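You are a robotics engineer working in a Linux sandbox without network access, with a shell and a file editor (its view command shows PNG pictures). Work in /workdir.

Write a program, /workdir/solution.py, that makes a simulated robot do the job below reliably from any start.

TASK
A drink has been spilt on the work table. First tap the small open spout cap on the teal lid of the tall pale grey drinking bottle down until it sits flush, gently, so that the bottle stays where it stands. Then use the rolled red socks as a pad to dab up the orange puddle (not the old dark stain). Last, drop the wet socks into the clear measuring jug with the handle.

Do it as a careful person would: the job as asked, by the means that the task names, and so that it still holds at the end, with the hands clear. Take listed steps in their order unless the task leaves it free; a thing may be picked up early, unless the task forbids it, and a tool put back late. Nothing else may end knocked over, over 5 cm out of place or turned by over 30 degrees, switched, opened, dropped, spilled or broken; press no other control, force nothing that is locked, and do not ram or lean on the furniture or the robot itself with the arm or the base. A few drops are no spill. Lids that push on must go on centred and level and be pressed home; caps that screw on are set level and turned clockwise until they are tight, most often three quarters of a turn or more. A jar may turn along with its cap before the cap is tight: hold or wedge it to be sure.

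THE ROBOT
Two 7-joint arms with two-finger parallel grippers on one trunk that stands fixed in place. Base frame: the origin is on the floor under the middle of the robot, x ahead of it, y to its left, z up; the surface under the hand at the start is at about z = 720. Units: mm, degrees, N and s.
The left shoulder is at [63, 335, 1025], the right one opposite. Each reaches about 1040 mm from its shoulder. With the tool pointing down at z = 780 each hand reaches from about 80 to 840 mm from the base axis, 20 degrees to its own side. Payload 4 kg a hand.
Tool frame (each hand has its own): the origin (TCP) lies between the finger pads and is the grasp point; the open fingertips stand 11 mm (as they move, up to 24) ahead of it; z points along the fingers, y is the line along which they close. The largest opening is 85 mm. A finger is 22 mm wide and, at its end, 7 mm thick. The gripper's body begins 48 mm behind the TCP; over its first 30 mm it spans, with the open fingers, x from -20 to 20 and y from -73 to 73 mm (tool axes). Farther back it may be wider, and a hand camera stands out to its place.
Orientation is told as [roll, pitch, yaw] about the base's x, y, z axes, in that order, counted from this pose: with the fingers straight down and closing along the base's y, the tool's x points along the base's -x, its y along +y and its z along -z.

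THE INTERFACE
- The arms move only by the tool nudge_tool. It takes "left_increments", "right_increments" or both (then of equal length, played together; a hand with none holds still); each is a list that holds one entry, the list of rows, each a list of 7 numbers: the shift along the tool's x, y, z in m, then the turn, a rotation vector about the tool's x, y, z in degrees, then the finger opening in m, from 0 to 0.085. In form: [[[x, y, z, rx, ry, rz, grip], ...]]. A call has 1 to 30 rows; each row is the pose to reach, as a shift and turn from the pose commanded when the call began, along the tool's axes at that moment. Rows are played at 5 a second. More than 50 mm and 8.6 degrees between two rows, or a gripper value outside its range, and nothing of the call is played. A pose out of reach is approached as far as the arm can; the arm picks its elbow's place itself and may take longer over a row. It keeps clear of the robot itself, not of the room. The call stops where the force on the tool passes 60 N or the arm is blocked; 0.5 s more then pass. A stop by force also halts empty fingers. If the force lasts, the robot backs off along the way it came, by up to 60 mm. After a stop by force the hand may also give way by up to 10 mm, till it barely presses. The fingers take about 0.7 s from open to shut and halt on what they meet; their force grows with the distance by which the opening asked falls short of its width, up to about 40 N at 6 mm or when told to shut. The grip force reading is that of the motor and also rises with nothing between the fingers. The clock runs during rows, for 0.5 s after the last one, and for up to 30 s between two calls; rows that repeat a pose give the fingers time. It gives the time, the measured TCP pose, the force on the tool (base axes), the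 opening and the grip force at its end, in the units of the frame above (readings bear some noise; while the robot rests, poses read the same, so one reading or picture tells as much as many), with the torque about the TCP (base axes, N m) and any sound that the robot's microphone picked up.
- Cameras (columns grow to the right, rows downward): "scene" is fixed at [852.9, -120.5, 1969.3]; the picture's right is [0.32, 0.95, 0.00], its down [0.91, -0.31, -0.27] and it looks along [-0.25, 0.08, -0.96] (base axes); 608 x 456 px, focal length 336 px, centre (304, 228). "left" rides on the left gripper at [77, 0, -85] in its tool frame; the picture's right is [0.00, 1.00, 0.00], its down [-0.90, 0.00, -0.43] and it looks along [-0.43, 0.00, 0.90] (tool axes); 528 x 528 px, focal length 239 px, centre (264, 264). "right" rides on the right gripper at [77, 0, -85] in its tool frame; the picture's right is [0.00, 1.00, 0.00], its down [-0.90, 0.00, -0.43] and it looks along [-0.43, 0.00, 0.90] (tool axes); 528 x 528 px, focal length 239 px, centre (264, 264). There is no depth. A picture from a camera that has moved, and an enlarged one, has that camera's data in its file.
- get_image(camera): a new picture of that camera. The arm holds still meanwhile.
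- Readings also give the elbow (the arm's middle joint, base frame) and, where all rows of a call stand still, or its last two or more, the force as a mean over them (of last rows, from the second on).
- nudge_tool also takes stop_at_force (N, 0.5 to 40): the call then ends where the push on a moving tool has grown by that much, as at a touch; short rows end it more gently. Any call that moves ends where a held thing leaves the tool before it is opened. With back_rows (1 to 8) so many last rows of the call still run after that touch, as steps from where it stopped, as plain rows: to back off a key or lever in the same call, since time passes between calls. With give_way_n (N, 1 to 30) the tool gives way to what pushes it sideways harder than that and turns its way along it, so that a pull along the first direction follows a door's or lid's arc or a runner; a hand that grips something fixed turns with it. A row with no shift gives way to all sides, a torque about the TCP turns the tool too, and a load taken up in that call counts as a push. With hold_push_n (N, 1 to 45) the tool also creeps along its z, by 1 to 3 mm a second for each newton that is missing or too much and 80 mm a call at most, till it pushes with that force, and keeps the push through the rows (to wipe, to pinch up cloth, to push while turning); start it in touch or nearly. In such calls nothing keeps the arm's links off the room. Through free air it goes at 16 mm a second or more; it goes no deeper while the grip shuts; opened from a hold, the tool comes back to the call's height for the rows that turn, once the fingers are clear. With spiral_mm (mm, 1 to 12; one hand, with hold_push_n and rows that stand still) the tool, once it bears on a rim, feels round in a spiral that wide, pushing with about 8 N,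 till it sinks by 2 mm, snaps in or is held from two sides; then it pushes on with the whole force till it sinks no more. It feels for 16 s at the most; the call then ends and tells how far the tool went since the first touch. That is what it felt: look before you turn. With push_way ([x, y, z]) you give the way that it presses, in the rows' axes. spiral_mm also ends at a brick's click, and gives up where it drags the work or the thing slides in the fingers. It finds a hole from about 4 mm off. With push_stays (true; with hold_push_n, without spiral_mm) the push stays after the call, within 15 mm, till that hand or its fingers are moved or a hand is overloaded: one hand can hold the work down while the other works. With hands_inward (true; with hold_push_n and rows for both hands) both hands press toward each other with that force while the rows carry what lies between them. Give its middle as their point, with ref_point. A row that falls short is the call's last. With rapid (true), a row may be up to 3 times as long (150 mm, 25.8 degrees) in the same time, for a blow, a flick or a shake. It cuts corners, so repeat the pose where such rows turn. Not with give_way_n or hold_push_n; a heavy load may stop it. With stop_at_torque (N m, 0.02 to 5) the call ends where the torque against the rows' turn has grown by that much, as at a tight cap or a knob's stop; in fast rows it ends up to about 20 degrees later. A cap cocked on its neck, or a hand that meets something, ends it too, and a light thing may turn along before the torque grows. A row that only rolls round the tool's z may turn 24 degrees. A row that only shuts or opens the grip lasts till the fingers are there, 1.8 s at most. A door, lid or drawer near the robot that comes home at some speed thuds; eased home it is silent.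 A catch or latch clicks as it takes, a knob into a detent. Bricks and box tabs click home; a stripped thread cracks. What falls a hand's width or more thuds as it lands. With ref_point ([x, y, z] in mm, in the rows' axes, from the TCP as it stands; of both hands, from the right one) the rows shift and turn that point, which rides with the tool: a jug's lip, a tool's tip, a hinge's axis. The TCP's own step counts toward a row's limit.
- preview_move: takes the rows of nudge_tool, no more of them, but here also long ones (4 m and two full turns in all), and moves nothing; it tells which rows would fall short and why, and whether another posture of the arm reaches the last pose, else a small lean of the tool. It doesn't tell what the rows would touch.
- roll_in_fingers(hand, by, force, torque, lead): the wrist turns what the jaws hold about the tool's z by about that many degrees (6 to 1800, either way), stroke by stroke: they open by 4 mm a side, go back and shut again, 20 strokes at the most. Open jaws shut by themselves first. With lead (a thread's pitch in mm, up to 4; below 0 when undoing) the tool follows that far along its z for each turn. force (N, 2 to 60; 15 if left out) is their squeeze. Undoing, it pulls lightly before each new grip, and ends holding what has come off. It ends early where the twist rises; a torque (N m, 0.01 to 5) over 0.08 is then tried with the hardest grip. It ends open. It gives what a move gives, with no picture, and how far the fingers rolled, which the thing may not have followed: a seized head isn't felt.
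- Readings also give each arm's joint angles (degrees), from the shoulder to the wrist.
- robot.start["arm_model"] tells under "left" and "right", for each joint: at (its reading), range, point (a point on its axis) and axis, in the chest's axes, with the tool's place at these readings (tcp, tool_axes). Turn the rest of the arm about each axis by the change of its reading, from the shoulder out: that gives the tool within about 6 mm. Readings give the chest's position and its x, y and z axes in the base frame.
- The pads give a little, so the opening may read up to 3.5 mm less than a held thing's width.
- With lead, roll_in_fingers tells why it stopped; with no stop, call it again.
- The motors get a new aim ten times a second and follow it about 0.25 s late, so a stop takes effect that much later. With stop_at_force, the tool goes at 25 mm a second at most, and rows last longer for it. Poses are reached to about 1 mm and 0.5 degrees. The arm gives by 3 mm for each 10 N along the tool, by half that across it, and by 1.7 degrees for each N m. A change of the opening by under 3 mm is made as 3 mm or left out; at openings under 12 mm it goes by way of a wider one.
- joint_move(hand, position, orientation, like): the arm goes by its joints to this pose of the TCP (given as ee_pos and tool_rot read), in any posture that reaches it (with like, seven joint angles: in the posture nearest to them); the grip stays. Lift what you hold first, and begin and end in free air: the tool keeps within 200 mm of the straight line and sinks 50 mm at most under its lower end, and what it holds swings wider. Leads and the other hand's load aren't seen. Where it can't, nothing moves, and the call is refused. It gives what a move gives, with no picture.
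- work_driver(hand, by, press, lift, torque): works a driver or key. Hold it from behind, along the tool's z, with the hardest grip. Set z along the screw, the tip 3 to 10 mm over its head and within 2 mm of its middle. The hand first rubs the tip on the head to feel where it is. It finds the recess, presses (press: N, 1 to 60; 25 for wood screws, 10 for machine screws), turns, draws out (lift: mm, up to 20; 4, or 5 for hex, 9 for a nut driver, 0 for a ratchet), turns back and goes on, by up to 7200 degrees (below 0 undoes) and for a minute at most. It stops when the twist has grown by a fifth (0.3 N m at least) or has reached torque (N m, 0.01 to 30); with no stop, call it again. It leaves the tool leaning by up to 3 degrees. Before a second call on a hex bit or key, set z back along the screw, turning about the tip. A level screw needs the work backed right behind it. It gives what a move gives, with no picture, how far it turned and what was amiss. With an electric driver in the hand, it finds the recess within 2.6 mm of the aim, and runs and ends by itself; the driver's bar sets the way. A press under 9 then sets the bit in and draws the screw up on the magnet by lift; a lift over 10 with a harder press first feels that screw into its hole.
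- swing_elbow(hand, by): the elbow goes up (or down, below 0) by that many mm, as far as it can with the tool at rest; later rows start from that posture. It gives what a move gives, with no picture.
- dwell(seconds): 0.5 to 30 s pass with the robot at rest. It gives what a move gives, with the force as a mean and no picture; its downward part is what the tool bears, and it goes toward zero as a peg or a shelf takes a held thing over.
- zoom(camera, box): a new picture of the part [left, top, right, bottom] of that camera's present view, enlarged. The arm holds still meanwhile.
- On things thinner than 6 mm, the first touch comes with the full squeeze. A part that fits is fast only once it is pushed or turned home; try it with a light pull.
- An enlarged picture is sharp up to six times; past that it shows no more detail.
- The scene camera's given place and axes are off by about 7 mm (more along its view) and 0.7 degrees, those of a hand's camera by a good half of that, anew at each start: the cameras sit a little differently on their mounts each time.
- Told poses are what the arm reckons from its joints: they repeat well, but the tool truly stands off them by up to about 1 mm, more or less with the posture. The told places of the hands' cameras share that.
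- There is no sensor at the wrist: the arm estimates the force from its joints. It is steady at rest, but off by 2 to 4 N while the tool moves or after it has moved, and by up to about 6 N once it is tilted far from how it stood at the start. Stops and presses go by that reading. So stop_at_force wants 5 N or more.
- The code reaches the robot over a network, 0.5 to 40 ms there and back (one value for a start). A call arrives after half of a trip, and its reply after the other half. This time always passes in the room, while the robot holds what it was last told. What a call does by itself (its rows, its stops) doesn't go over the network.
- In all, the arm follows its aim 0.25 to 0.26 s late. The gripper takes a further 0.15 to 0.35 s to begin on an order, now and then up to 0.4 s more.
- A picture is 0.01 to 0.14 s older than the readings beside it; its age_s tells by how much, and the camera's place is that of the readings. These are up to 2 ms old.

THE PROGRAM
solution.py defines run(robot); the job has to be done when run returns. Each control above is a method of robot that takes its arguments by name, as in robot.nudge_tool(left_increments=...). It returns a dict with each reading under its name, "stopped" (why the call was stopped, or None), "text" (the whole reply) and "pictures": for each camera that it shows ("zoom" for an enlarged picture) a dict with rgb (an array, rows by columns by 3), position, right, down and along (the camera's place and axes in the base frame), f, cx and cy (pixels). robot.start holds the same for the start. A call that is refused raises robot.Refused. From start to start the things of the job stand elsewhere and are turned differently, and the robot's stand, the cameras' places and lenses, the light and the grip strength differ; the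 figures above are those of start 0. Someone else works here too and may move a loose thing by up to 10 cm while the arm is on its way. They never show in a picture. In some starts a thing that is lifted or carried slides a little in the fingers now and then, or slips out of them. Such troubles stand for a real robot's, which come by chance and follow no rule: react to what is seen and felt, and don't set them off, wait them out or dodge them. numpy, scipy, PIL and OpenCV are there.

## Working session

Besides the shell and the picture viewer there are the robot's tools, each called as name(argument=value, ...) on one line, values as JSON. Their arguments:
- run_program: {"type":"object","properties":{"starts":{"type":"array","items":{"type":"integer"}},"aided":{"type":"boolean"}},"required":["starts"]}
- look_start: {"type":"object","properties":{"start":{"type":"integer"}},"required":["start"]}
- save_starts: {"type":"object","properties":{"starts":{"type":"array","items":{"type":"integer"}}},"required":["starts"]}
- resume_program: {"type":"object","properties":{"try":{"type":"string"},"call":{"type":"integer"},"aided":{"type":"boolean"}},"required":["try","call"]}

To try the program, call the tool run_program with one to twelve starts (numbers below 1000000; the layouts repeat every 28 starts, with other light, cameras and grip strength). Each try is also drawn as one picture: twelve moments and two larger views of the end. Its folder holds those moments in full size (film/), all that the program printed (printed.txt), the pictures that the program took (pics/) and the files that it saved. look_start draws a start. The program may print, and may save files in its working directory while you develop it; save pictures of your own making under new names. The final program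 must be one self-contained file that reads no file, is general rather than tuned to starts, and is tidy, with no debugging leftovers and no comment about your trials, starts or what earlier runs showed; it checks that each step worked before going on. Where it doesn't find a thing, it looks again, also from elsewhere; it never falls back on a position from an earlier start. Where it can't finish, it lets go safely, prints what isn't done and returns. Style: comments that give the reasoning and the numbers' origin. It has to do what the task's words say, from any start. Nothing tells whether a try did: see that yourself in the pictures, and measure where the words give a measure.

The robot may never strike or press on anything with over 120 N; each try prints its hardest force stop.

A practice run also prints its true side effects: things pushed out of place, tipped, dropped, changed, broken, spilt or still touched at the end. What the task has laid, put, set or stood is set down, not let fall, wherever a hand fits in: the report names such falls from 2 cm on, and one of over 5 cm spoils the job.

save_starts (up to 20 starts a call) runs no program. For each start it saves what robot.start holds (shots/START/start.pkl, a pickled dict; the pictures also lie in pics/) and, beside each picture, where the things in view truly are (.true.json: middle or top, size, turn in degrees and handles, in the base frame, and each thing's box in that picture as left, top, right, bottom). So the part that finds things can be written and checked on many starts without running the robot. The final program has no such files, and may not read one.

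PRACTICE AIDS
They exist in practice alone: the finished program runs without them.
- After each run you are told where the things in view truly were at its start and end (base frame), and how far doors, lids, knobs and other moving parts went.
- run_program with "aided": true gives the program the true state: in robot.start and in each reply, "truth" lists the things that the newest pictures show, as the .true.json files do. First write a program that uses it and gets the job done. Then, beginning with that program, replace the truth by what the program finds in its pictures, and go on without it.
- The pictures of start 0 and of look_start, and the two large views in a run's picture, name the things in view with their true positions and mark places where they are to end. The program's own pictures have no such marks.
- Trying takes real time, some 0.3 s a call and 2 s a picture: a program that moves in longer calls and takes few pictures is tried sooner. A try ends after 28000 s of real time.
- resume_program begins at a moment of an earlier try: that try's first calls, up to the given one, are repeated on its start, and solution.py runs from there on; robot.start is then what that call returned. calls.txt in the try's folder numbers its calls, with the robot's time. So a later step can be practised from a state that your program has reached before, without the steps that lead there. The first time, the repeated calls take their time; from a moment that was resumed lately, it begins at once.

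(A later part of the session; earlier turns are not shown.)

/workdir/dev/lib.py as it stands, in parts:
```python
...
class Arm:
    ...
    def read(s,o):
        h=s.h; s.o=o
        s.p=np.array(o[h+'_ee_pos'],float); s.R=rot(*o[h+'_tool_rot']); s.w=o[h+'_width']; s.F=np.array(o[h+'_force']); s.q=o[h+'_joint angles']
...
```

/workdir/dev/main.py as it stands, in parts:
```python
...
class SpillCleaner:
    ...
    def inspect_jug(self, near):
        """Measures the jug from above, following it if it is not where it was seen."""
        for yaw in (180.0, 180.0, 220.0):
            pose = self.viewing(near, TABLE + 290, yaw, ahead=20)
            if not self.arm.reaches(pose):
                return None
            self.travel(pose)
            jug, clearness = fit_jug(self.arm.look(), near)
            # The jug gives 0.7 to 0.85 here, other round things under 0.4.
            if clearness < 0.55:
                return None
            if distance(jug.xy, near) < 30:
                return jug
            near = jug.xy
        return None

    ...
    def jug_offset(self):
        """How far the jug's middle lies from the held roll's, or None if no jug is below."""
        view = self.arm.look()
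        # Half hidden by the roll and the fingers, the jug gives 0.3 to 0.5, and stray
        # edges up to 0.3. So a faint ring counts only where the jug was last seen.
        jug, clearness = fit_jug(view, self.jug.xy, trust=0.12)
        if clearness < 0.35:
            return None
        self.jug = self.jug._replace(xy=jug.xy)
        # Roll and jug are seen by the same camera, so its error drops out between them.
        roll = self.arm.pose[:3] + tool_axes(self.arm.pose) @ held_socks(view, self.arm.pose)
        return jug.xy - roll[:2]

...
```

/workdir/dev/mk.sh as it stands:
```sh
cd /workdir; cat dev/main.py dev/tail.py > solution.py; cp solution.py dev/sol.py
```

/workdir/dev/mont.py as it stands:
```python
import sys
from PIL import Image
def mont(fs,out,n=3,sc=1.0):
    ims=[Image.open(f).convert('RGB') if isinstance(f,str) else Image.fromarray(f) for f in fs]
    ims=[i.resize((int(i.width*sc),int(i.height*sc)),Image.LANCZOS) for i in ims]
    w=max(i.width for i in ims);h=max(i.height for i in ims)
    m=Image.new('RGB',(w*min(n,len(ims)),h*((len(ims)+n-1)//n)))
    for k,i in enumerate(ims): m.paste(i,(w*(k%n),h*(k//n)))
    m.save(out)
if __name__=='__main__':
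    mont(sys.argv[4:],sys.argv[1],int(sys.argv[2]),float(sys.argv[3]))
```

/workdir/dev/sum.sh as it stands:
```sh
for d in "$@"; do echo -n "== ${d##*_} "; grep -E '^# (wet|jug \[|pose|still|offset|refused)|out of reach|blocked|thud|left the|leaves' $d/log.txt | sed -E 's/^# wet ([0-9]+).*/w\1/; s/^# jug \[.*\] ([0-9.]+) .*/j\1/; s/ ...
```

run_program(starts=[4,9,20,27], aided=true)

```text
start 4: the program ran to its end; ended at 127 s after 92 calls; force stops 0; side effects: none; picture: runs/021_start4/film.png
truly, at the start (base frame, mm): spout cap middle [872.0, -140.0, 1012.0], turned to 80.0 degrees (shut 0.0, open 130.0); rolled socks middle [273.0, 147.0, 750.0], turned 61.0 degrees; measuring jug middle [323.0, 395.0, 792.0], turned -2.0 degrees; pocket skirt middle [388.0, -165.0, 726.0], its own corners [[176.0, 60.0, 690.0], [181.0, -193.0, 658.0], [749.0, -352.0, 730.0], [792.0, -133.0, 741.0]], 100% lying open; spotted skirt middle [456.0, -150.0, 727.0], its own corners [[257.0, 89.0, 721.0], [216.0, -177.0, 721.0], [680.0, -408.0, 729.0], [765.0, -197.0, 732.0]], 100% lying open
truly, at the end (base frame, mm): spout cap middle [910.0, -140.0, 991.0], turned to -0.0 degrees (shut 0.0, open 130.0); rolled socks middle [308.0, 396.0, 757.0], turned -15.0 degrees; measuring jug middle [323.0, 395.0, 792.0], turned -2.0 degrees; carry loop middle [876.0, -140.0, 933.0], turned to -0.0 degrees (shut 0.0, open 130.0); small scrubbing brush middle [580.0, 350.0, 737.0], turned -10.0 degrees; bottle lid middle [910.0, -140.0, 952.0], turned 90.0 degrees; floral skirt middle [570.0, -334.0, 723.0], its own corners [[282.0, -102.0, 721.0], [237.0, -309.0, 721.0], [947.0, -577.0, 721.0], [932.0, -244.0, 721.0]], 100% lying open; marker pen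 middle [590.0, 450.0, 729.0], turned -20.0 degrees; maroon skirt middle [406.0, -260.0, 724.0], its own corners [[179.0, -84.0, 685.0], [182.0, -236.0, 673.0], [755.0, -515.0, 726.0], [834.0, -301.0, 726.0]], 100% lying open; jersey skirt middle [610.0, -271.0, 729.0], its own corners [[417.0, -19.0, 721.0], [589.0, -452.0, 727.0], [732.0, -426.0, 723.0], [828.0, -107.0, 721.0]], 100% lying open
truly, parts that move: spout cap turns from 0 (shut) to 130 (open) degrees: 80 at the start, -0 to 80 on the way, -0 at the end; carry loop turns from 0 (shut) to 130 (open) degrees: -0 at the start, -0 to -0 on the way, -0 at the end; house key turns from -50 (shut) to 50 (open) degrees: -0 at the start, -0 to -0 on the way, -0 at the end; door key turns from -50 (shut) to 50 (open) degrees: -0 at the start, -0 to -0 on the way, -0 at the end; leather key strap turns from -25 (shut) to 90 (open) degrees: -0.8 at the start, -0.8 to -0.8 on the way, -0.8 at the end; left temple turns from 0 (shut) to 90 (open) degrees: -0 at the start, -0 to -0 on the way, -0 at the end
Done: the cap is shut, the puddle is dabbed up and the socks are in the jug.

start 9: the program ran to its end; ended at 149 s after 104 calls; force stops 0; side effects: none; picture: runs/021_start9/film.png
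truly, at the start (base frame, mm): spout cap middle [872.0, -140.0, 1012.0], turned to 80.0 degrees (shut 0.0, open 130.0); rolled socks middle [451.0, 314.0, 750.0], turned 11.0 degrees; measuring jug middle [302.0, 507.0, 792.0], turned 100.0 degrees; pocket skirt middle [388.0, -165.0, 726.0], its own corners [[176.0, 60.0, 690.0], [181.0, -193.0, 658.0], [749.0, -352.0, 730.0], [792.0, -133.0, 741.0]], 100% lying open; spotted skirt middle [456.0, -150.0, 727.0], its own corners [[257.0, 89.0, 721.0], [216.0, -177.0, 721.0], [680.0, -408.0, 729.0], [765.0, -197.0, 732.0]], 100% lying open
truly, at the end (base frame, mm): spout cap middle [910.0, -140.0, 991.0], turned to -0.0 degrees (shut 0.0, open 130.0); rolled socks middle [304.0, 493.0, 759.0], turned -18.0 degrees; measuring jug middle [302.0, 507.0, 792.0], turned 100.0 degrees; carry loop middle [876.0, -140.0, 933.0], turned to -0.0 degrees (shut 0.0, open 130.0); small scrubbing brush middle [580.0, 350.0, 737.0], turned -10.0 degrees; bottle lid middle [910.0, -140.0, 952.0], turned 90.0 degrees; floral skirt middle [570.0, -334.0, 723.0], its own corners [[282.0, -102.0, 721.0], [237.0, -309.0, 721.0], [947.0, -577.0, 721.0], [932.0, -244.0, 721.0]], 100% lying open; marker pen middle [590.0, 450.0, 729.0], turned -20.0 degrees; maroon skirt middle [406.0, -260.0, 724.0], its own corners [[179.0, -84.0, 685.0], [182.0, -236.0, 673.0], [755.0, -515.0, 726.0], [834.0, -301.0, 726.0]], 100% lying open; jersey skirt middle [610.0, -271.0, 729.0], its own corners [[417.0, -19.0, 721.0], [589.0, -452.0, 727.0], [732.0, -426.0, 723.0], [828.0, -107.0, 721.0]], 100% lying open
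truly, parts that move: spout cap turns from 0 (shut) to 130 (open) degrees: 80 at the start, -0 to 80 on the way, -0 at the end; carry loop turns from 0 (shut) to 130 (open) degrees: -0 at the start, -0 to -0 on the way, -0 at the end; house key turns from -50 (shut) to 50 (open) degrees: -0 at the start, -0 to -0 on the way, -0 at the end; door key turns from -50 (shut) to 50 (open) degrees: -0 at the start, -0 to -0 on the way, -0 at the end; leather key strap turns from -25 (shut) to 90 (open) degrees: -0.8 at the start, -0.8 to -0.8 on the way, -0.8 at the end; left temple turns from 0 (shut) to 90 (open) degrees: -0 at the start, -0 to -0 on the way, -0 at the end
Done: the cap is shut, the puddle is dabbed up and the socks are in the jug.

start 20: the program ran to its end; ended at 138 s after 97 calls; force stops 0; side effects: none; picture: runs/021_start20/film.png
truly, at the start (base frame, mm): spout cap middle [872.0, -140.0, 1012.0], turned to 80.0 degrees (shut 0.0, open 130.0); rolled socks middle [228.0, 147.0, 750.0], turned 93.0 degrees; measuring jug middle [276.0, 338.0, 792.0], turned 15.0 degrees; pocket skirt middle [388.0, -165.0, 726.0], its own corners [[176.0, 60.0, 690.0], [181.0, -193.0, 658.0], [749.0, -352.0, 730.0], [792.0, -133.0, 741.0]], 100% lying open; spotted skirt middle [456.0, -150.0, 727.0], its own corners [[257.0, 89.0, 721.0], [216.0, -177.0, 721.0], [680.0, -408.0, 729.0], [765.0, -197.0, 732.0]], 100% lying open
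truly, at the end (base frame, mm): spout cap middle [910.0, -140.0, 991.0], turned to -0.0 degrees (shut 0.0, open 130.0); rolled socks middle [262.0, 334.0, 759.0], turned 151.0 degrees; measuring jug middle [276.0, 338.0, 792.0], turned 15.0 degrees; carry loop middle [876.0, -140.0, 933.0], turned to -0.0 degrees (shut 0.0, open 130.0); small scrubbing brush middle [580.0, 350.0, 737.0], turned -10.0 degrees; bottle lid middle [910.0, -140.0, 952.0], turned 90.0 degrees; floral skirt middle [570.0, -334.0, 723.0], its own corners [[282.0, -102.0, 721.0], [237.0, -309.0, 721.0], [947.0, -577.0, 721.0], [932.0, -244.0, 721.0]], 100% lying open; marker pen middle [590.0, 450.0, 729.0], turned -20.0 degrees; maroon skirt middle [406.0, -260.0, 724.0], its own corners [[179.0, -84.0, 685.0], [182.0, -236.0, 673.0], [755.0, -515.0, 726.0], [834.0, -301.0, 726.0]], 100% lying open; jersey skirt middle [610.0, -271.0, 729.0], its own corners [[417.0, -19.0, 721.0], [589.0, -452.0, 727.0], [732.0, -426.0, 723.0], [828.0, -107.0, 721.0]], 100% lying open
truly, parts that move: spout cap turns from 0 (shut) to 130 (open) degrees: 80 at the start, -0 to 80 on the way, -0 at the end; carry loop turns from 0 (shut) to 130 (open) degrees: -0 at the start, -0 to -0 on the way, -0 at the end; house key turns from -50 (shut) to 50 (open) degrees: -0 at the start, -0 to -0 on the way, -0 at the end; door key turns from -50 (shut) to 50 (open) degrees: -0 at the start, -0 to -0 on the way, -0 at the end; leather key strap turns from -25 (shut) to 90 (open) degrees: -0.8 at the start, -0.8 to -0.8 on the way, -0.8 at the end; left temple turns from 0 (shut) to 90 (open) degrees: -0 at the start, -0 to -0 on the way, -0 at the end
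Done: the cap is shut, the puddle is dabbed up and the socks are in the jug.

start 27: the program ran to its end; ended at 150 s after 108 calls; force stops 0; side effects: none; picture: runs/021_start27/film.png
truly, at the start (base frame, mm): spout cap middle [872.0, -140.0, 1012.0], turned to 80.0 degrees (shut 0.0, open 130.0); rolled socks middle [296.0, 235.0, 750.0], turned -159.0 degrees; measuring jug middle [330.0, 458.0, 792.0], turned 4.0 degrees; pocket skirt middle [388.0, -165.0, 726.0], its own corners [[176.0, 60.0, 690.0], [181.0, -193.0, 658.0], [749.0, -352.0, 730.0], [792.0, -133.0, 741.0]], 100% lying open; spotted skirt middle [456.0, -150.0, 727.0], its own corners [[257.0, 89.0, 721.0], [216.0, -177.0, 721.0], [680.0, -408.0, 729.0], [765.0, -196.0, 732.0]], 100% lying open
truly, at the end (base frame, mm): spout cap middle [911.0, -140.0, 991.0], turned to -0.0 degrees (shut 0.0, open 130.0); rolled socks middle [315.0, 457.0, 762.0], turned 174.0 degrees; measuring jug middle [330.0, 458.0, 792.0], turned 4.0 degrees; carry loop middle [876.0, -140.0, 933.0], turned to -0.0 degrees (shut 0.0, open 130.0); small scrubbing brush middle [580.0, 350.0, 737.0], turned -10.0 degrees; bottle lid middle [910.0, -140.0, 952.0], turned 90.0 degrees; floral skirt middle [571.0, -334.0, 723.0], its own corners [[282.0, -101.0, 721.0], [237.0, -309.0, 721.0], [947.0, -576.0, 721.0], [932.0, -244.0, 721.0]], 100% lying open; maroon skirt middle [406.0, -260.0, 724.0], its own corners [[179.0, -84.0, 685.0], [182.0, -236.0, 673.0], [755.0, -515.0, 726.0], [834.0, -301.0, 726.0]], 100% lying open; marker pen middle [590.0, 450.0, 729.0], turned -20.0 degrees; jersey skirt middle [610.0, -271.0, 729.0], its own corners [[417.0, -19.0, 721.0], [589.0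, -452.0, 727.0], [732.0, -426.0, 723.0], [828.0, -107.0, 721.0]], 100% lying open
truly, parts that move: spout cap turns from 0 (shut) to 130 (open) degrees: 80 at the start, -0 to 80 on the way, -0 at the end; carry loop turns from 0 (shut) to 130 (open) degrees: -0 at the start, -0 to -0 on the way, -0 at the end; house key turns from -50 (shut) to 50 (open) degrees: -0 at the start, -0 to -0 on the way, -0 at the end; door key turns from -50 (shut) to 50 (open) degrees: -0 at the start, -0 to -0 on the way, -0 at the end; leather key strap turns from -25 (shut) to 90 (open) degrees: -0.8 at the start, -0.8 to -0.8 on the way, -0.8 at the end; left temple turns from 0 (shut) to 90 (open) degrees: -0 at the start, -0 to -0 on the way, -0 at the end
Done: the cap is shut, the puddle is dabbed up and the socks are in the jug.
```

```bash
cd /workdir && sh dev/sum.sh runs/021_*; for d in runs/021_*; do grep -h inject $d/log.txt | tr '\n' ' '; echo; done; python3 dev/mont.py pics/m.png 2 0.6 runs/021_start27/film.png
```

```text
== start20 still [-9,36,0.4] still [1,2.2,0.3] still [0,-0,-1] j0.81 p[0,0.0,93]78 p[0,0.0,93]71   stopped in row 4 (left hand): the held thing left the tool; the comm p[0,0.0,150]78 w54367 w0 w0 j0.58 j0.59 j0.54 offset [0,-0]   heard: thud 
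 W 85 42 64 Fmax 7
== start27 still [-10,36,-0] still [1,1.4,-0] still [2,-1,-3] j0.8 p[0,0.0,200]83 p[0,0.0,200]80 p[0,0.0,165]154 w61049 w0 w0 j0.25 j0.53 j0.82 j0.52 j0.42 offset [-0,0.2] 
 W 85 38 64 Fmax 13
== start4 still [48,-59,-0] still [-0,1.6,-0] still [0,-1,-2] j0.84 p[0,0.0,239]90 p[0,0.0,240]91 p[0,0.0,165]118 w51095 w0 w0 j0.66 j0.62 j0.49 offset [1,-0] 
 W 85 42 63 Fmax 8
== start9 still [49,-60,-0] still [1,1.1,0.3] still [3,-2,-2] j0.82 p[0,0.0,188]101 p[0,0.0,190]102 p[0,0.0,165]183 w54763 w0 w0 j0.63 j0.6 j0.52 offset [-0,-0] 
 W 85 42 64 Fmax 12
# inject bottle 0 # inject jug 0 
# inject bottle 0 # inject jug 1 
# inject bottle 1 # inject jug 0 
# inject bottle 1 # inject jug 0 
```

View /workdir/runs/021_start27/film.png

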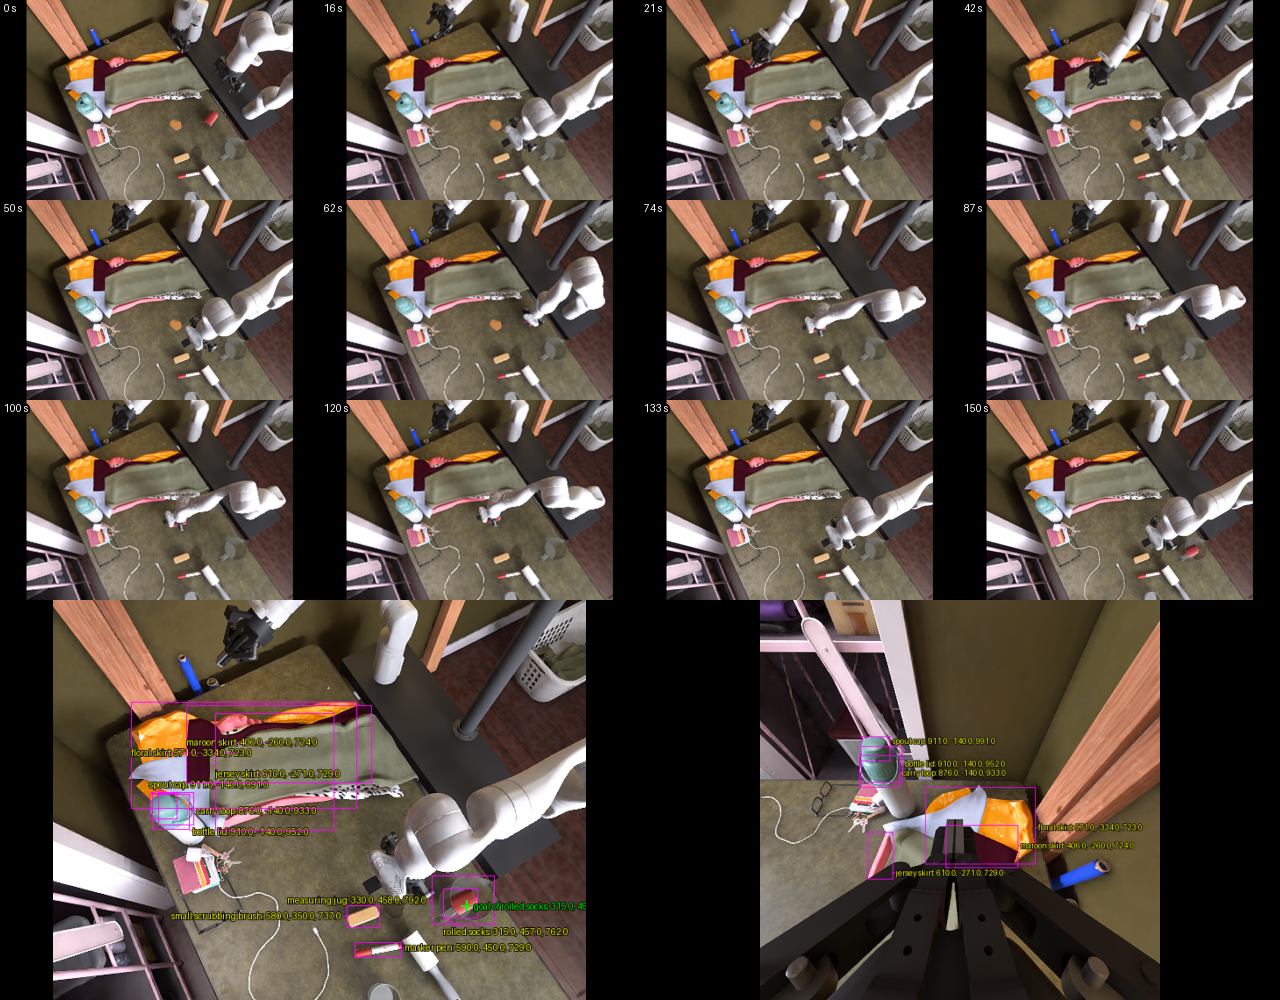

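```bash
cd /workdir && python3 - <<'E'
p='dev/main.py'; s=open(p).read()
def rep(a,b):
    global s
    assert s.count(a)==1,(s.count(a),a)
    s=s.replace(a,b)
rep('''            # The jug gives 0.7 to 0.85 here, other round things under 0.4.
''','''            # A jug in full view scores about 0.8; a thing that fits only one ring, half of that.
''')
rep('''        # Half hidden by the roll and the fingers, the jug gives 0.3 to 0.5, and stray
        # edges up to 0.3. So a faint ring counts only where the jug was last seen.
''','''        # Half hidden by the roll and the fingers, the jug scores about 0.4, not far over
        # stray edges (0.25). So a faint ring counts only where the jug was last seen.
''')
open(p,'w').write(s)
E
cat > dev/final.sh <<'E'
cd /workdir; grep -vE '^\s*note\(' dev/main.py > solution.py; python3 -m py_compile solution.py && python3 dev/lint.py solution.py
E
cat > dev/lint.py <<'E'
import ast,sys,builtins,re
src=open(sys.argv[1]).read(); t=ast.parse(src)
loads={n.id for n in ast.walk(t) if isinstance(n,ast.Name) and isinstance(n.ctx,ast.Load)}
attrs={n.attr for n in ast.walk(t) if isinstance(n,ast.Attribute) and isinstance(n.ctx,ast.Load)}
defined=set(dir(builtins))
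for n in ast.walk(t):
    if isinstance(n,ast.Name) and isinstance(n.ctx,ast.Store): defined.add(n.id)
    if isinstance(n,(ast.FunctionDef,ast.ClassDef)):
        defined.add(n.name)
        if n.name not in loads|attrs and not n.name.startswith('__') and n.name!='run': print('unused def',n.name)
    if isinstance(n,ast.arg): defined.add(n.arg)
    if isinstance(n,ast.alias): defined.add(n.asname or n.name)
    if isinstance(n,ast.ExceptHandler) and n.name: defined.add(n.name)
    if isinstance(n,ast.Attribute) and isinstance(n.ctx,ast.Store) and n.attr not in attrs: print('unused attr',n.attr)
print('undefined',loads-defined)
for f in ast.walk(t):
    if isinstance(f,ast.FunctionDef):
        st={n.id for n in ast.walk(f) if isinstance(n,ast.Name) and isinstance(n.ctx,ast.Store)}|{a.arg for a in f.args.args}
        ld={n.id for n in ast.walk(f) if isinstance(n,ast.Name) and isinstance(n.ctx,ast.Load)}
        if st-ld-{'_','self'}: print(f.name,'unused',st-ld-{'_','self'})
for n in ast.walk(t):
    if isinstance(n,(ast.Module,ast.ClassDef)):
        for a in n.body:
            if isinstance(a,ast.Assign):
                for x in ast.walk(a):
                    if isinstance(x,ast.Name) and isinstance(x.ctx,ast.Store) and x.id not in loads|attrs: print('unused const',x.id)
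print('longest',max(map(len,src.split('\n'))),'lines',src.count('\n'), re.findall(r'note|truth|open\(',src))
E
sh dev/final.sh
```

```text
undefined set()
longest 112 lines 1035 []
```

run_program(starts=[100,101,102,103,104,105,106,107,108,109,110,111])

```text
start 100: the program ran to its end; ended at 129 s after 84 calls; force stops 0; side effects: none; picture: runs/022_start100/film.png
truly, at the start (base frame, mm): spout cap middle [872.0, -190.0, 1012.0], turned to 80.0 degrees (shut 0.0, open 130.0); rolled socks middle [395.0, 259.0, 750.0], turned -118.0 degrees; measuring jug middle [362.0, 433.0, 792.0], turned -78.0 degrees
truly, at the end (base frame, mm): spout cap middle [910.0, -190.0, 991.0], turned to -0.0 degrees (shut 0.0, open 130.0); rolled socks middle [360.0, 447.0, 760.0], turned -23.0 degrees; measuring jug middle [363.0, 433.0, 792.0], turned -78.0 degrees; carry loop middle [876.0, -190.0, 933.0], turned to -0.0 degrees (shut 0.0, open 130.0); bottle lid middle [910.0, -190.0, 952.0], turned 90.0 degrees; small scrubbing brush middle [580.0, 300.0, 737.0], turned -10.0 degrees; marker pen middle [590.0, 400.0, 729.0], turned -20.0 degrees; lint roller middle [485.0, 520.0, 746.0], turned -86.0 degrees; jersey skirt middle [610.0, -321.0, 729.0], its own corners [[417.0, -69.0, 721.0], [589.0, -502.0, 727.0], [732.0, -476.0, 723.0], [828.0, -157.0, 721.0]], 100% lying open; floral skirt middle [570.0, -384.0, 723.0], its own corners [[282.0, -152.0, 721.0], [237.0, -359.0, 721.0], [947.0, -627.0, 721.0], [932.0, -294.0, 721.0]], 100% lying open; maroon skirt middle [406.0, -310.0, 724.0], its own corners [[179.0, -134.0, 685.0], [182.0, -286.0, 673.0], [755.0, -565.0, 726.0], [834.0, -351.0, 726.0]], 100% lying open
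truly, parts that move: spout cap turns from 0 (shut) to 130 (open) degrees: 80 at the start, -0 to 80 on the way, -0 at the end; carry loop turns from 0 (shut) to 130 (open) degrees: -0 at the start, -0 to -0 on the way, -0 at the end; house key turns from -50 (shut) to 50 (open) degrees: -0 at the start, -0 to -0 on the way, -0 at the end; door key turns from -50 (shut) to 50 (open) degrees: -0 at the start, -0 to -0 on the way, -0 at the end; leather key strap turns from -25 (shut) to 90 (open) degrees: -0.8 at the start, -0.8 to -0.8 on the way, -0.8 at the end; left temple turns from 0 (shut) to 90 (open) degrees: -0 at the start, -0 to -0 on the way, -0 at the end
Done: the cap is shut, the puddle is dabbed up and the socks are in the jug.

start 101: the program ran to its end; ended at 138 s after 92 calls; force stops 0; side effects: none; picture: runs/022_start101/film.png
truly, at the start (base frame, mm): spout cap middle [872.0, -190.0, 1012.0], turned to 80.0 degrees (shut 0.0, open 130.0); rolled socks middle [289.0, 157.0, 750.0], turned 32.0 degrees; measuring jug middle [330.0, 389.0, 792.0], turned 33.0 degrees
truly, at the end (base frame, mm): spout cap middle [910.0, -190.0, 991.0], turned to -0.0 degrees (shut 0.0, open 130.0); rolled socks middle [318.0, 381.0, 756.0], turned -24.0 degrees; measuring jug middle [330.0, 389.0, 792.0], turned 33.0 degrees; carry loop middle [876.0, -190.0, 933.0], turned to -0.0 degrees (shut 0.0, open 130.0); bottle lid middle [910.0, -190.0, 952.0], turned 90.0 degrees; small scrubbing brush middle [580.0, 300.0, 737.0], turned -10.0 degrees; marker pen middle [590.0, 400.0, 729.0], turned -20.0 degrees; lint roller middle [485.0, 520.0, 746.0], turned -86.0 degrees; jersey skirt middle [610.0, -321.0, 729.0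], its own corners [[417.0, -69.0, 721.0], [589.0, -502.0, 727.0], [732.0, -476.0, 723.0], [828.0, -157.0, 721.0]], 100% lying open; floral skirt middle [570.0, -384.0, 723.0], its own corners [[282.0, -152.0, 721.0], [237.0, -359.0, 721.0], [947.0, -627.0, 721.0], [932.0, -294.0, 721.0]], 100% lying open; maroon skirt middle [406.0, -310.0, 724.0], its own corners [[179.0, -134.0, 685.0], [182.0, -286.0, 673.0], [755.0, -565.0, 726.0], [834.0, -351.0, 726.0]], 100% lying open
truly, parts that move: spout cap turns from 0 (shut) to 130 (open) degrees: 80 at the start, -0 to 80 on the way, -0 at the end; carry loop turns from 0 (shut) to 130 (open) degrees: -0 at the start, -0 to -0 on the way, -0 at the end; house key turns from -50 (shut) to 50 (open) degrees: -0 at the start, -0 to -0 on the way, -0 at the end; door key turns from -50 (shut) to 50 (open) degrees: -0 at the start, -0 to -0 on the way, -0 at the end; leather key strap turns from -25 (shut) to 90 (open) degrees: -0.8 at the start, -0.8 to -0.8 on the way, -0.8 at the end; left temple turns from 0 (shut) to 90 (open) degrees: -0 at the start, -0 to -0 on the way, -0 at the end
Done: the cap is shut, the puddle is dabbed up and the socks are in the jug.

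start 102: the program ran to its end; ended at 132 s after 88 calls; force stops 0; side effects: none; picture: runs/022_start102/film.png
truly, at the start (base frame, mm): spout cap middle [872.0, -190.0, 1012.0], turned to 80.0 degrees (shut 0.0, open 130.0); rolled socks middle [229.0, 133.0, 750.0], turned -89.0 degrees; measuring jug middle [295.0, 285.0, 792.0], turned 176.0 degrees; pocket skirt middle [388.0, -215.0, 726.0], its own corners [[176.0, 10.0, 690.0], [181.0, -243.0, 658.0], [749.0, -402.0, 730.0], [792.0, -183.0, 741.0]], 100% lying open; spotted skirt middle [456.0, -200.0, 727.0], its own corners [[257.0, 39.0, 721.0], [216.0, -227.0, 721.0], [680.0, -458.0, 729.0], [765.0, -246.0, 732.0]], 100% lying open
truly, at the end (base frame, mm): spout cap middle [911.0, -190.0, 991.0], turned to -0.0 degrees (shut 0.0, open 130.0); rolled socks middle [310.0, 284.0, 755.0], turned -105.0 degrees; measuring jug middle [295.0, 285.0, 792.0], turned 176.0 degrees; carry loop middle [876.0, -190.0, 933.0], turned to -0.0 degrees (shut 0.0, open 130.0); bottle lid middle [910.0, -190.0, 952.0], turned 90.0 degrees; small scrubbing brush middle [580.0, 300.0, 737.0], turned -10.0 degrees; marker pen middle [590.0, 400.0, 729.0], turned -20.0 degrees; lint roller middle [485.0, 520.0, 746.0], turned -86.0 degrees; jersey skirt middle [610.0, -321.0, 729.0], its own corners [[417.0, -69.0, 721.0], [589.0, -502.0, 727.0], [732.0, -476.0, 723.0], [828.0, -157.0, 721.0]], 100% lying open; floral skirt middle [571.0, -384.0, 723.0], its own corners [[282.0, -151.0, 721.0], [237.0, -359.0, 721.0], [947.0, -626.0, 721.0], [932.0, -294.0, 721.0]], 100% lying open; maroon skirt middle [406.0, -310.0, 724.0], its own corners [[179.0, -134.0, 685.0], [182.0, -286.0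, 673.0], [755.0, -565.0, 726.0], [834.0, -351.0, 726.0]], 100% lying open
truly, parts that move: spout cap turns from 0 (shut) to 130 (open) degrees: 80 at the start, -0 to 80 on the way, -0 at the end; carry loop turns from 0 (shut) to 130 (open) degrees: -0 at the start, -0 to -0 on the way, -0 at the end; house key turns from -50 (shut) to 50 (open) degrees: -0 at the start, -0 to -0 on the way, -0 at the end; door key turns from -50 (shut) to 50 (open) degrees: -0 at the start, -0 to -0 on the way, -0 at the end; leather key strap turns from -25 (shut) to 90 (open) degrees: -0.8 at the start, -0.8 to -0.8 on the way, -0.8 at the end; left temple turns from 0 (shut) to 90 (open) degrees: -0 at the start, -0 to -0 on the way, -0 at the end
Done: the cap is shut, the puddle is dabbed up and the socks are in the jug.

start 103: the program ran to its end; ended at 137 s after 86 calls; force stops 0; side effects: none; picture: runs/022_start103/film.png
truly, at the start (base frame, mm): spout cap middle [872.0, -190.0, 1012.0], turned to 80.0 degrees (shut 0.0, open 130.0); rolled socks middle [448.0, 210.0, 750.0], turned -4.0 degrees; measuring jug middle [297.0, 551.0, 792.0], turned -20.0 degrees
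truly, at the end (base frame, mm): spout cap middle [910.0, -190.0, 991.0], turned to -0.0 degrees (shut 0.0, open 130.0); rolled socks middle [283.0, 556.0, 755.0], turned -30.0 degrees; measuring jug middle [297.0, 551.0, 792.0], turned -20.0 degrees; carry loop middle [876.0, -190.0, 933.0], turned to -0.0 degrees (shut 0.0, open 130.0); bottle lid middle [910.0, -190.0, 952.0], turned 90.0 degrees; small scrubbing brush middle [580.0, 300.0, 737.0], turned -10.0 degrees; marker pen middle [590.0, 400.0, 729.0], turned -20.0 degrees; lint roller middle [485.0, 520.0, 746.0], turned -86.0 degrees; jersey skirt middle [610.0, -321.0, 729.0], its own corners [[417.0, -69.0, 721.0], [589.0, -502.0, 727.0], [732.0, -476.0, 723.0], [828.0, -157.0, 721.0]], 100% lying open; floral skirt middle [570.0, -384.0, 723.0], its own corners [[282.0, -152.0, 721.0], [237.0, -359.0, 721.0], [947.0, -627.0, 721.0], [932.0, -294.0, 721.0]], 100% lying open; maroon skirt middle [406.0, -310.0, 724.0], its own corners [[179.0, -134.0, 685.0], [182.0, -286.0, 673.0], [755.0, -565.0, 726.0], [834.0, -351.0, 726.0]], 100% lying open
truly, parts that move: spout cap turns from 0 (shut) to 130 (open) degrees: 80 at the start, -0 to 80 on the way, -0 at the end; carry loop turns from 0 (shut) to 130 (open) degrees: -0 at the start, -0 to -0 on the way, -0 at the end; house key turns from -50 (shut) to 50 (open) degrees: -0 at the start, -0 to -0 on the way, -0 at the end; door key turns from -50 (shut) to 50 (open) degrees: -0 at the start, -0 to -0 on the way, -0 at the end; leather key strap turns from -25 (shut) to 90 (open) degrees: -0.8 at the start, -0.8 to -0.8 on the way, -0.8 at the end; left temple turns from 0 (shut) to 90 (open) degrees: -0 at the start, -0 to -0 on the way, -0 at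 the end
Done: the cap is shut, the puddle is dabbed up and the socks are in the jug.

start 104: the program ran to its end; ended at 127 s after 88 calls; force stops 0; side effects: none; picture: runs/022_start104/film.png
truly, at the start (base frame, mm): spout cap middle [872.0, -140.0, 1012.0], turned to 80.0 degrees (shut 0.0, open 130.0); rolled socks middle [228.0, 147.0, 750.0], turned 93.0 degrees; measuring jug middle [276.0, 338.0, 792.0], turned 15.0 degrees; pocket skirt middle [388.0, -165.0, 726.0], its own corners [[176.0, 60.0, 690.0], [181.0, -193.0, 658.0], [749.0, -352.0, 730.0], [792.0, -133.0, 741.0]], 100% lying open; spotted skirt middle [456.0, -150.0, 727.0], its own corners [[257.0, 89.0, 721.0], [216.0, -177.0, 721.0], [680.0, -408.0, 729.0], [765.0, -197.0, 732.0]], 100% lying open; maroon skirt middle [406.0, -260.0, 724.0], its own corners [[179.0, -84.0, 685.0], [182.0, -236.0, 673.0], [755.0, -515.0, 726.0], [834.0, -301.0, 726.0]], 100% lying open
truly, at the end (base frame, mm): spout cap middle [910.0, -140.0, 991.0], turned to -0.0 degrees (shut 0.0, open 130.0); rolled socks middle [262.0, 334.0, 759.0], turned 156.0 degrees; measuring jug middle [276.0, 338.0, 792.0], turned 15.0 degrees; carry loop middle [876.0, -140.0, 933.0], turned to -0.0 degrees (shut 0.0, open 130.0); small scrubbing brush middle [580.0, 350.0, 737.0], turned -10.0 degrees; bottle lid middle [910.0, -140.0, 952.0], turned 90.0 degrees; floral skirt middle [570.0, -334.0, 723.0], its own corners [[282.0, -102.0, 721.0], [237.0, -309.0, 721.0], [947.0, -577.0, 721.0], [932.0, -244.0, 721.0]], 100% lying open; marker pen middle [590.0, 450.0, 729.0], turned -20.0 degrees; maroon skirt middle [406.0, -260.0, 724.0], its own corners [[179.0, -84.0, 685.0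], [182.0, -236.0, 673.0], [755.0, -515.0, 726.0], [834.0, -301.0, 726.0]], 100% lying open; jersey skirt middle [610.0, -271.0, 729.0], its own corners [[417.0, -19.0, 721.0], [589.0, -452.0, 727.0], [732.0, -426.0, 723.0], [828.0, -107.0, 721.0]], 100% lying open
truly, parts that move: spout cap turns from 0 (shut) to 130 (open) degrees: 80 at the start, -0 to 80 on the way, -0 at the end; carry loop turns from 0 (shut) to 130 (open) degrees: -0 at the start, -0 to -0 on the way, -0 at the end; leather key strap turns from -25 (shut) to 90 (open) degrees: -0.8 at the start, -0.8 to -0.8 on the way, -0.8 at the end; house key turns from -50 (shut) to 50 (open) degrees: -0 at the start, -0 to -0 on the way, -0 at the end; door key turns from -50 (shut) to 50 (open) degrees: -0 at the start, -0 to -0 on the way, -0 at the end; left temple turns from 0 (shut) to 90 (open) degrees: -0 at the start, -0 to -0 on the way, -0 at the end
Done: the cap is shut, the puddle is dabbed up and the socks are in the jug.

start 105: the program ran to its end; ended at 130 s after 89 calls; force stops 0; side effects: none; picture: runs/022_start105/film.png
truly, at the start (base frame, mm): spout cap middle [872.0, -140.0, 1012.0], turned to 80.0 degrees (shut 0.0, open 130.0); rolled socks middle [361.0, 222.0, 750.0], turned 46.0 degrees; measuring jug middle [307.0, 509.0, 792.0], turned -101.0 degrees
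truly, at the end (base frame, mm): spout cap middle [910.0, -140.0, 991.0], turned to -0.0 degrees (shut 0.0, open 130.0); rolled socks middle [310.0, 523.0, 757.0], turned -21.0 degrees; measuring jug middle [307.0, 509.0, 792.0], turned -101.0 degrees; carry loop middle [876.0, -140.0, 933.0], turned to -0.0 degrees (shut 0.0, open 130.0); small scrubbing brush middle [580.0, 350.0, 737.0], turned -10.0 degrees; bottle lid middle [910.0, -140.0, 952.0], turned 90.0 degrees; floral skirt middle [570.0, -334.0, 723.0], its own corners [[282.0, -102.0, 721.0], [237.0, -309.0, 721.0], [947.0, -577.0, 721.0], [932.0, -244.0, 721.0]], 100% lying open; marker pen middle [590.0, 450.0, 729.0], turned -20.0 degrees; maroon skirt middle [406.0, -260.0, 724.0], its own corners [[179.0, -84.0, 685.0], [182.0, -236.0, 673.0], [755.0, -515.0, 726.0], [834.0, -301.0, 726.0]], 100% lying open; jersey skirt middle [610.0, -271.0, 729.0], its own corners [[417.0, -19.0, 721.0], [589.0, -452.0, 727.0], [732.0, -426.0, 723.0], [828.0, -107.0, 721.0]], 100% lying open
truly, parts that move: spout cap turns from 0 (shut) to 130 (open) degrees: 80 at the start, -0 to 80 on the way, -0 at the end; carry loop turns from 0 (shut) to 130 (open) degrees: -0 at the start, -0 to -0 on the way, -0 at the end; house key turns from -50 (shut) to 50 (open) degrees: -0 at the start, -0 to -0 on the way, -0 at the end; door key turns from -50 (shut) to 50 (open) degrees: -0 at the start, -0 to -0 on the way, -0 at the end; leather key strap turns from -25 (shut) to 90 (open) degrees: -0.8 at the start, -0.8 to -0.8 on the way, -0.8 at the end; ink pad lid turns from 0 (shut) to 180 (open) degrees: 180 at the start, 180 to 180 on the way, 180 at the end; left temple turns from 0 (shut) to 90 (open) degrees: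 -0 at the start, -0 to -0 on the way, -0 at the end
Done: the cap is shut, the puddle is dabbed up and the socks are in the jug.

start 106: the program ran to its end; ended at 132 s after 86 calls; force stops 0; side effects: none; picture: runs/022_start106/film.png
truly, at the start (base frame, mm): spout cap middle [872.0, -140.0, 1012.0], turned to 80.0 degrees (shut 0.0, open 130.0); rolled socks middle [247.0, 208.0, 750.0], turned 156.0 degrees; measuring jug middle [277.0, 537.0, 792.0], turned -154.0 degrees
truly, at the end (base frame, mm): spout cap middle [910.0, -140.0, 991.0], turned to -0.0 degrees (shut 0.0, open 130.0); rolled socks middle [291.0, 543.0, 755.0], turned 151.0 degrees; measuring jug middle [277.0, 537.0, 792.0], turned -154.0 degrees; carry loop middle [876.0, -140.0, 933.0], turned to -0.0 degrees (shut 0.0, open 130.0); small scrubbing brush middle [580.0, 350.0, 737.0], turned -10.0 degrees; bottle lid middle [910.0, -140.0, 952.0], turned 90.0 degrees; floral skirt middle [570.0, -334.0, 723.0], its own corners [[282.0, -102.0, 721.0], [237.0, -309.0, 721.0], [947.0, -577.0, 721.0], [932.0, -244.0, 721.0]], 100% lying open; marker pen middle [590.0, 450.0, 729.0], turned -20.0 degrees; maroon skirt middle [406.0, -260.0, 724.0], its own corners [[179.0, -84.0, 685.0], [182.0, -236.0, 673.0], [755.0, -515.0, 726.0], [834.0, -301.0, 726.0]], 100% lying open; jersey skirt middle [610.0, -271.0, 729.0], its own corners [[417.0, -19.0, 721.0], [589.0, -452.0, 727.0], [732.0, -426.0, 723.0], [828.0, -107.0, 721.0]], 100% lying open
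truly, parts that move: spout cap turns from 0 (shut) to 130 (open) degrees: 80 at the start, -0 to 80 on the way, -0 at the end; carry loop turns from 0 (shut) to 130 (open) degrees: -0 at the start, -0 to -0 on the way, -0 at the end; house key turns from -50 (shut) to 50 (open) degrees: -0 at the start, -0 to -0 on the way, -0 at the end; door key turns from -50 (shut) to 50 (open) degrees: -0 at the start, -0 to -0 on the way, -0 at the end; leather key strap turns from -25 (shut) to 90 (open) degrees: -0.8 at the start, -0.8 to -0.8 on the way, -0.8 at the end; left temple turns from 0 (shut) to 90 (open) degrees: -0 at the start, -0 to -0 on the way, -0 at the end
Done: the cap is shut, the puddle is dabbed up and the socks are in the jug.

start 107: the program ran to its end; ended at 125 s after 84 calls; force stops 0; side effects: none; picture: runs/022_start107/film.png
truly, at the start (base frame, mm): spout cap middle [922.0, -190.0, 1012.0], turned to 80.0 degrees (shut 0.0, open 130.0); rolled socks middle [298.0, 177.0, 750.0], turned -43.0 degrees; measuring jug middle [387.0, 394.0, 792.0], turned -101.0 degrees
truly, at the end (base frame, mm): spout cap middle [960.0, -190.0, 991.0], turned to -0.0 degrees (shut 0.0, open 130.0); rolled socks middle [390.0, 408.0, 758.0], turned -24.0 degrees; measuring jug middle [387.0, 394.0, 792.0], turned -101.0 degrees; carry loop middle [926.0, -190.0, 933.0], turned to -0.0 degrees (shut 0.0, open 130.0); small scrubbing brush middle [630.0, 300.0, 737.0], turned -10.0 degrees; lint roller middle [535.0, 520.0, 746.0], turned -86.0 degrees; maroon skirt middle [456.0, -310.0, 724.0], its own corners [[229.0, -134.0, 685.0], [232.0, -286.0, 673.0], [805.0, -565.0, 726.0], [884.0, -351.0, 726.0]], 100%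 lying open; bottle lid middle [960.0, -190.0, 952.0], turned 90.0 degrees; jersey skirt middle [660.0, -321.0, 729.0], its own corners [[467.0, -69.0, 721.0], [639.0, -502.0, 727.0], [782.0, -476.0, 723.0], [878.0, -157.0, 721.0]], 100% lying open; marker pen middle [640.0, 400.0, 729.0], turned -20.0 degrees; floral skirt middle [620.0, -384.0, 723.0], its own corners [[332.0, -152.0, 721.0], [287.0, -359.0, 721.0], [997.0, -627.0, 721.0], [982.0, -294.0, 721.0]], 100% lying open
truly, parts that move: spout cap turns from 0 (shut) to 130 (open) degrees: 80 at the start, -0 to 80 on the way, -0 at the end; carry loop turns from 0 (shut) to 130 (open) degrees: -0 at the start, -0 to -0 on the way, -0 at the end; house key turns from -50 (shut) to 50 (open) degrees: -0 at the start, -0 to -0 on the way, -0 at the end; door key turns from -50 (shut) to 50 (open) degrees: -0 at the start, -0 to -0 on the way, -0 at the end; leather key strap turns from -25 (shut) to 90 (open) degrees: -0.8 at the start, -0.8 to -0.8 on the way, -0.8 at the end; left temple turns from 0 (shut) to 90 (open) degrees: -0 at the start, -0 to -0 on the way, -0 at the end
Done: the cap is shut, the puddle is dabbed up and the socks are in the jug.

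start 108: the program ran to its end; ended at 132 s after 86 calls; force stops 0; side effects: none; picture: runs/022_start108/film.png
truly, at the start (base frame, mm): spout cap middle [922.0, -190.0, 1012.0], turned to 80.0 degrees (shut 0.0, open 130.0); rolled socks middle [434.0, 98.0, 750.0], turned -74.0 degrees; measuring jug middle [369.0, 556.0, 792.0], turned -13.0 degrees
truly, at the end (base frame, mm): spout cap middle [960.0, -190.0, 991.0], turned to -0.0 degrees (shut 0.0, open 130.0); rolled socks middle [355.0, 559.0, 757.0], turned -26.0 degrees; measuring jug middle [369.0, 556.0, 792.0], turned -13.0 degrees; small scrubbing brush middle [630.0, 300.0, 737.0], turned -10.0 degrees; carry loop middle [926.0, -190.0, 933.0], turned to -0.0 degrees (shut 0.0, open 130.0); lint roller middle [535.0, 520.0, 746.0], turned -86.0 degrees; maroon skirt middle [456.0, -310.0, 724.0], its own corners [[229.0, -134.0, 685.0], [232.0, -286.0, 673.0], [805.0, -565.0, 726.0], [884.0, -351.0, 726.0]], 100% lying open; bottle lid middle [960.0, -190.0, 952.0], turned 90.0 degrees; jersey skirt middle [660.0, -321.0, 729.0], its own corners [[467.0, -69.0, 721.0], [639.0, -502.0, 727.0], [782.0, -476.0, 723.0], [878.0, -157.0, 721.0]], 100% lying open; marker pen middle [640.0, 400.0, 729.0], turned -20.0 degrees; floral skirt middle [620.0, -384.0, 723.0], its own corners [[332.0, -152.0, 721.0], [287.0, -359.0, 721.0], [997.0, -627.0, 721.0], [982.0, -294.0, 721.0]], 100% lying open
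truly, parts that move: spout cap turns from 0 (shut) to 130 (open) degrees: 80 at the start, -0 to 80 on the way, -0 at the end; carry loop turns from 0 (shut) to 130 (open) degrees: -0 at the start, -0 to -0 on the way, -0 at the end; house key turns from -50 (shut) to 50 (open) degrees: -0 at the start, -0 to -0 on the way, -0 at the end; door key turns from -50 (shut) to 50 (open) degrees: -0 at the start, -0 to -0 on the way, -0 at the end; leather key strap turns from -25 (shut) to 90 (open) degrees: -0.8 at the start, -0.8 to -0.8 on the way, -0.8 at the end; left temple turns from 0 (shut) to 90 (open) degrees: -0 at the start, -0 to -0 on the way, -0 at the end
Done: the cap is shut, the puddle is dabbed up and the socks are in the jug.

start 109: the program ran to its end; ended at 129 s after 86 calls; force stops 0; side effects: none; picture: runs/022_start109/film.png
truly, at the start (base frame, mm): spout cap middle [872.0, -190.0, 1012.0], turned to 80.0 degrees (shut 0.0, open 130.0); rolled socks middle [389.0, 152.0, 750.0], turned -63.0 degrees; measuring jug middle [292.0, 431.0, 792.0], turned 134.0 degrees; pocket skirt middle [388.0, -215.0, 726.0], its own corners [[176.0, 10.0, 690.0], [181.0, -243.0, 658.0], [749.0, -402.0, 730.0], [792.0, -183.0, 741.0]], 100% lying open; spotted skirt middle [456.0, -200.0, 727.0], its own corners [[257.0, 39.0, 721.0], [215.0, -227.0, 721.0], [680.0, -458.0, 729.0], [765.0, -247.0, 732.0]], 100% lying open
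truly, at the end (base frame, mm): spout cap middle [910.0, -190.0, 991.0], turned to -0.0 degrees (shut 0.0, open 130.0); rolled socks middle [302.0, 421.0, 756.0], turned -33.0 degrees; measuring jug middle [292.0, 431.0, 792.0], turned 134.0 degrees; carry loop middle [876.0, -190.0, 933.0], turned to -0.0 degrees (shut 0.0, open 130.0); bottle lid middle [910.0, -190.0, 952.0], turned 90.0 degrees; small scrubbing brush middle [580.0, 300.0, 737.0], turned -10.0 degrees; marker pen middle [590.0, 400.0, 729.0], turned -20.0 degrees; lint roller middle [485.0, 520.0, 746.0], turned -86.0 degrees; jersey skirt middle [610.0, -321.0, 729.0], its own corners [[417.0, -69.0, 721.0], [589.0, -502.0, 727.0], [732.0, -476.0, 723.0], [828.0, -157.0, 721.0]], 100% lying open; floral skirt middle [570.0, -384.0, 723.0], its own corners [[282.0, -152.0, 721.0], [237.0, -359.0, 721.0], [947.0, -627.0, 721.0], [932.0, -294.0, 721.0]], 100% lying open; maroon skirt middle [406.0, -310.0, 724.0], its own corners [[179.0, -134.0, 685.0], [182.0, -286.0, 673.0], [755.0, -565.0, 726.0], [834.0, -351.0, 726.0]], 100% lying open
truly, parts that move: spout cap turns from 0 (shut) to 130 (open) degrees: 80 at the start, -0 to 80 on the way, -0 at the end; carry loop turns from 0 (shut) to 130 (open) degrees: -0 at the start, -0 to -0 on the way, -0 at the end; house key turns from -50 (shut) to 50 (open) degrees: -0 at the start, -0 to -0 on the way, -0 at the end; door key turns from -50 (shut) to 50 (open) degrees: -0 at the start, -0 to -0 on the way, -0 at the end; leather key strap turns from -25 (shut) to 90 (open) degrees: -0.8 at the start, -0.8 to -0.8 on the way, -0.8 at the end; left temple turns from 0 (shut) to 90 (open) degrees: -0 at the start, -0 to -0 on the way, -0 at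 the end
Done: the cap is shut, the puddle is dabbed up and the socks are in the jug.

start 110: the program ran to its end; ended at 135 s after 89 calls; force stops 0; side effects: none; picture: runs/022_start110/film.png
truly, at the start (base frame, mm): spout cap middle [872.0, -140.0, 1012.0], turned to 80.0 degrees (shut 0.0, open 130.0); rolled socks middle [296.0, 150.0, 750.0], turned 108.0 degrees; measuring jug middle [320.0, 502.0, 792.0], turned -77.0 degrees
truly, at the end (base frame, mm): spout cap middle [910.0, -140.0, 991.0], turned to -0.0 degrees (shut 0.0, open 130.0); rolled socks middle [317.0, 516.0, 757.0], turned 158.0 degrees; measuring jug middle [320.0, 502.0, 792.0], turned -77.0 degrees; carry loop middle [876.0, -140.0, 933.0], turned to -0.0 degrees (shut 0.0, open 130.0); small scrubbing brush middle [580.0, 350.0, 737.0], turned -10.0 degrees; bottle lid middle [910.0, -140.0, 952.0], turned 90.0 degrees; floral skirt middle [570.0, -334.0, 723.0], its own corners [[282.0, -102.0, 721.0], [237.0, -309.0, 721.0], [947.0, -577.0, 721.0], [932.0, -244.0, 721.0]], 100% lying open; marker pen middle [590.0, 450.0, 729.0], turned -20.0 degrees; maroon skirt middle [406.0, -260.0, 724.0], its own corners [[179.0, -84.0, 685.0], [182.0, -236.0, 673.0], [755.0, -515.0, 726.0], [834.0, -301.0, 726.0]], 100% lying open; jersey skirt middle [610.0, -271.0, 729.0], its own corners [[417.0, -19.0, 721.0], [589.0, -452.0, 727.0], [732.0, -426.0, 723.0], [828.0, -107.0, 721.0]], 100% lying open
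truly, parts that move: spout cap turns from 0 (shut) to 130 (open) degrees: 80 at the start, -0 to 80 on the way, -0 at the end; carry loop turns from 0 (shut) to 130 (open) degrees: -0 at the start, -0 to -0 on the way, -0 at the end; house key turns from -50 (shut) to 50 (open) degrees: -0 at the start, -0 to -0 on the way, -0 at the end; door key turns from -50 (shut) to 50 (open) degrees: -0 at the start, -0 to -0 on the way, -0 at the end; leather key strap turns from -25 (shut) to 90 (open) degrees: -0.8 at the start, -0.8 to -0.8 on the way, -0.8 at the end; left temple turns from 0 (shut) to 90 (open) degrees: -0 at the start, -0 to -0 on the way, -0 at the end
Done: the cap is shut, the puddle is dabbed up and the socks are in the jug.

start 111: the program ran to its end; ended at 133 s after 88 calls; force stops 0; side effects: none; picture: runs/022_start111/film.png
truly, at the start (base frame, mm): spout cap middle [872.0, -140.0, 1012.0], turned to 80.0 degrees (shut 0.0, open 130.0); rolled socks middle [296.0, 235.0, 750.0], turned -159.0 degrees; measuring jug middle [330.0, 458.0, 792.0], turned 4.0 degrees
truly, at the end (base frame, mm): spout cap middle [911.0, -140.0, 991.0], turned to -0.0 degrees (shut 0.0, open 130.0); rolled socks middle [315.0, 457.0, 759.0], turned 171.0 degrees; measuring jug middle [330.0, 458.0, 792.0], turned 4.0 degrees; carry loop middle [876.0, -140.0, 933.0], turned to -0.0 degrees (shut 0.0, open 130.0); small scrubbing brush middle [580.0, 350.0, 737.0], turned -10.0 degrees; bottle lid middle [910.0, -140.0, 952.0], turned 90.0 degrees; floral skirt middle [571.0, -334.0, 723.0], its own corners [[282.0, -101.0, 721.0], [237.0, -309.0, 721.0], [947.0, -576.0, 721.0], [932.0, -244.0, 721.0]], 100% lying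 open; marker pen middle [590.0, 450.0, 729.0], turned -20.0 degrees; maroon skirt middle [406.0, -260.0, 724.0], its own corners [[179.0, -84.0, 685.0], [182.0, -236.0, 673.0], [755.0, -515.0, 726.0], [834.0, -301.0, 726.0]], 100% lying open; jersey skirt middle [610.0, -271.0, 729.0], its own corners [[417.0, -19.0, 721.0], [589.0, -452.0, 727.0], [732.0, -426.0, 723.0], [828.0, -107.0, 721.0]], 100% lying open
truly, parts that move: spout cap turns from 0 (shut) to 130 (open) degrees: 80 at the start, -0 to 80 on the way, -0 at the end; carry loop turns from 0 (shut) to 130 (open) degrees: -0 at the start, -0 to -0 on the way, -0 at the end; house key turns from -50 (shut) to 50 (open) degrees: -0 at the start, -0 to -0 on the way, -0 at the end; door key turns from -50 (shut) to 50 (open) degrees: -0 at the start, -0 to -0 on the way, -0 at the end; leather key strap turns from -25 (shut) to 90 (open) degrees: -0.8 at the start, -0.8 to -0.8 on the way, -0.8 at the end; left temple turns from 0 (shut) to 90 (open) degrees: -0 at the start, -0 to -0 on the way, -0 at the end
Done: the cap is shut, the puddle is dabbed up and the socks are in the jug.
```

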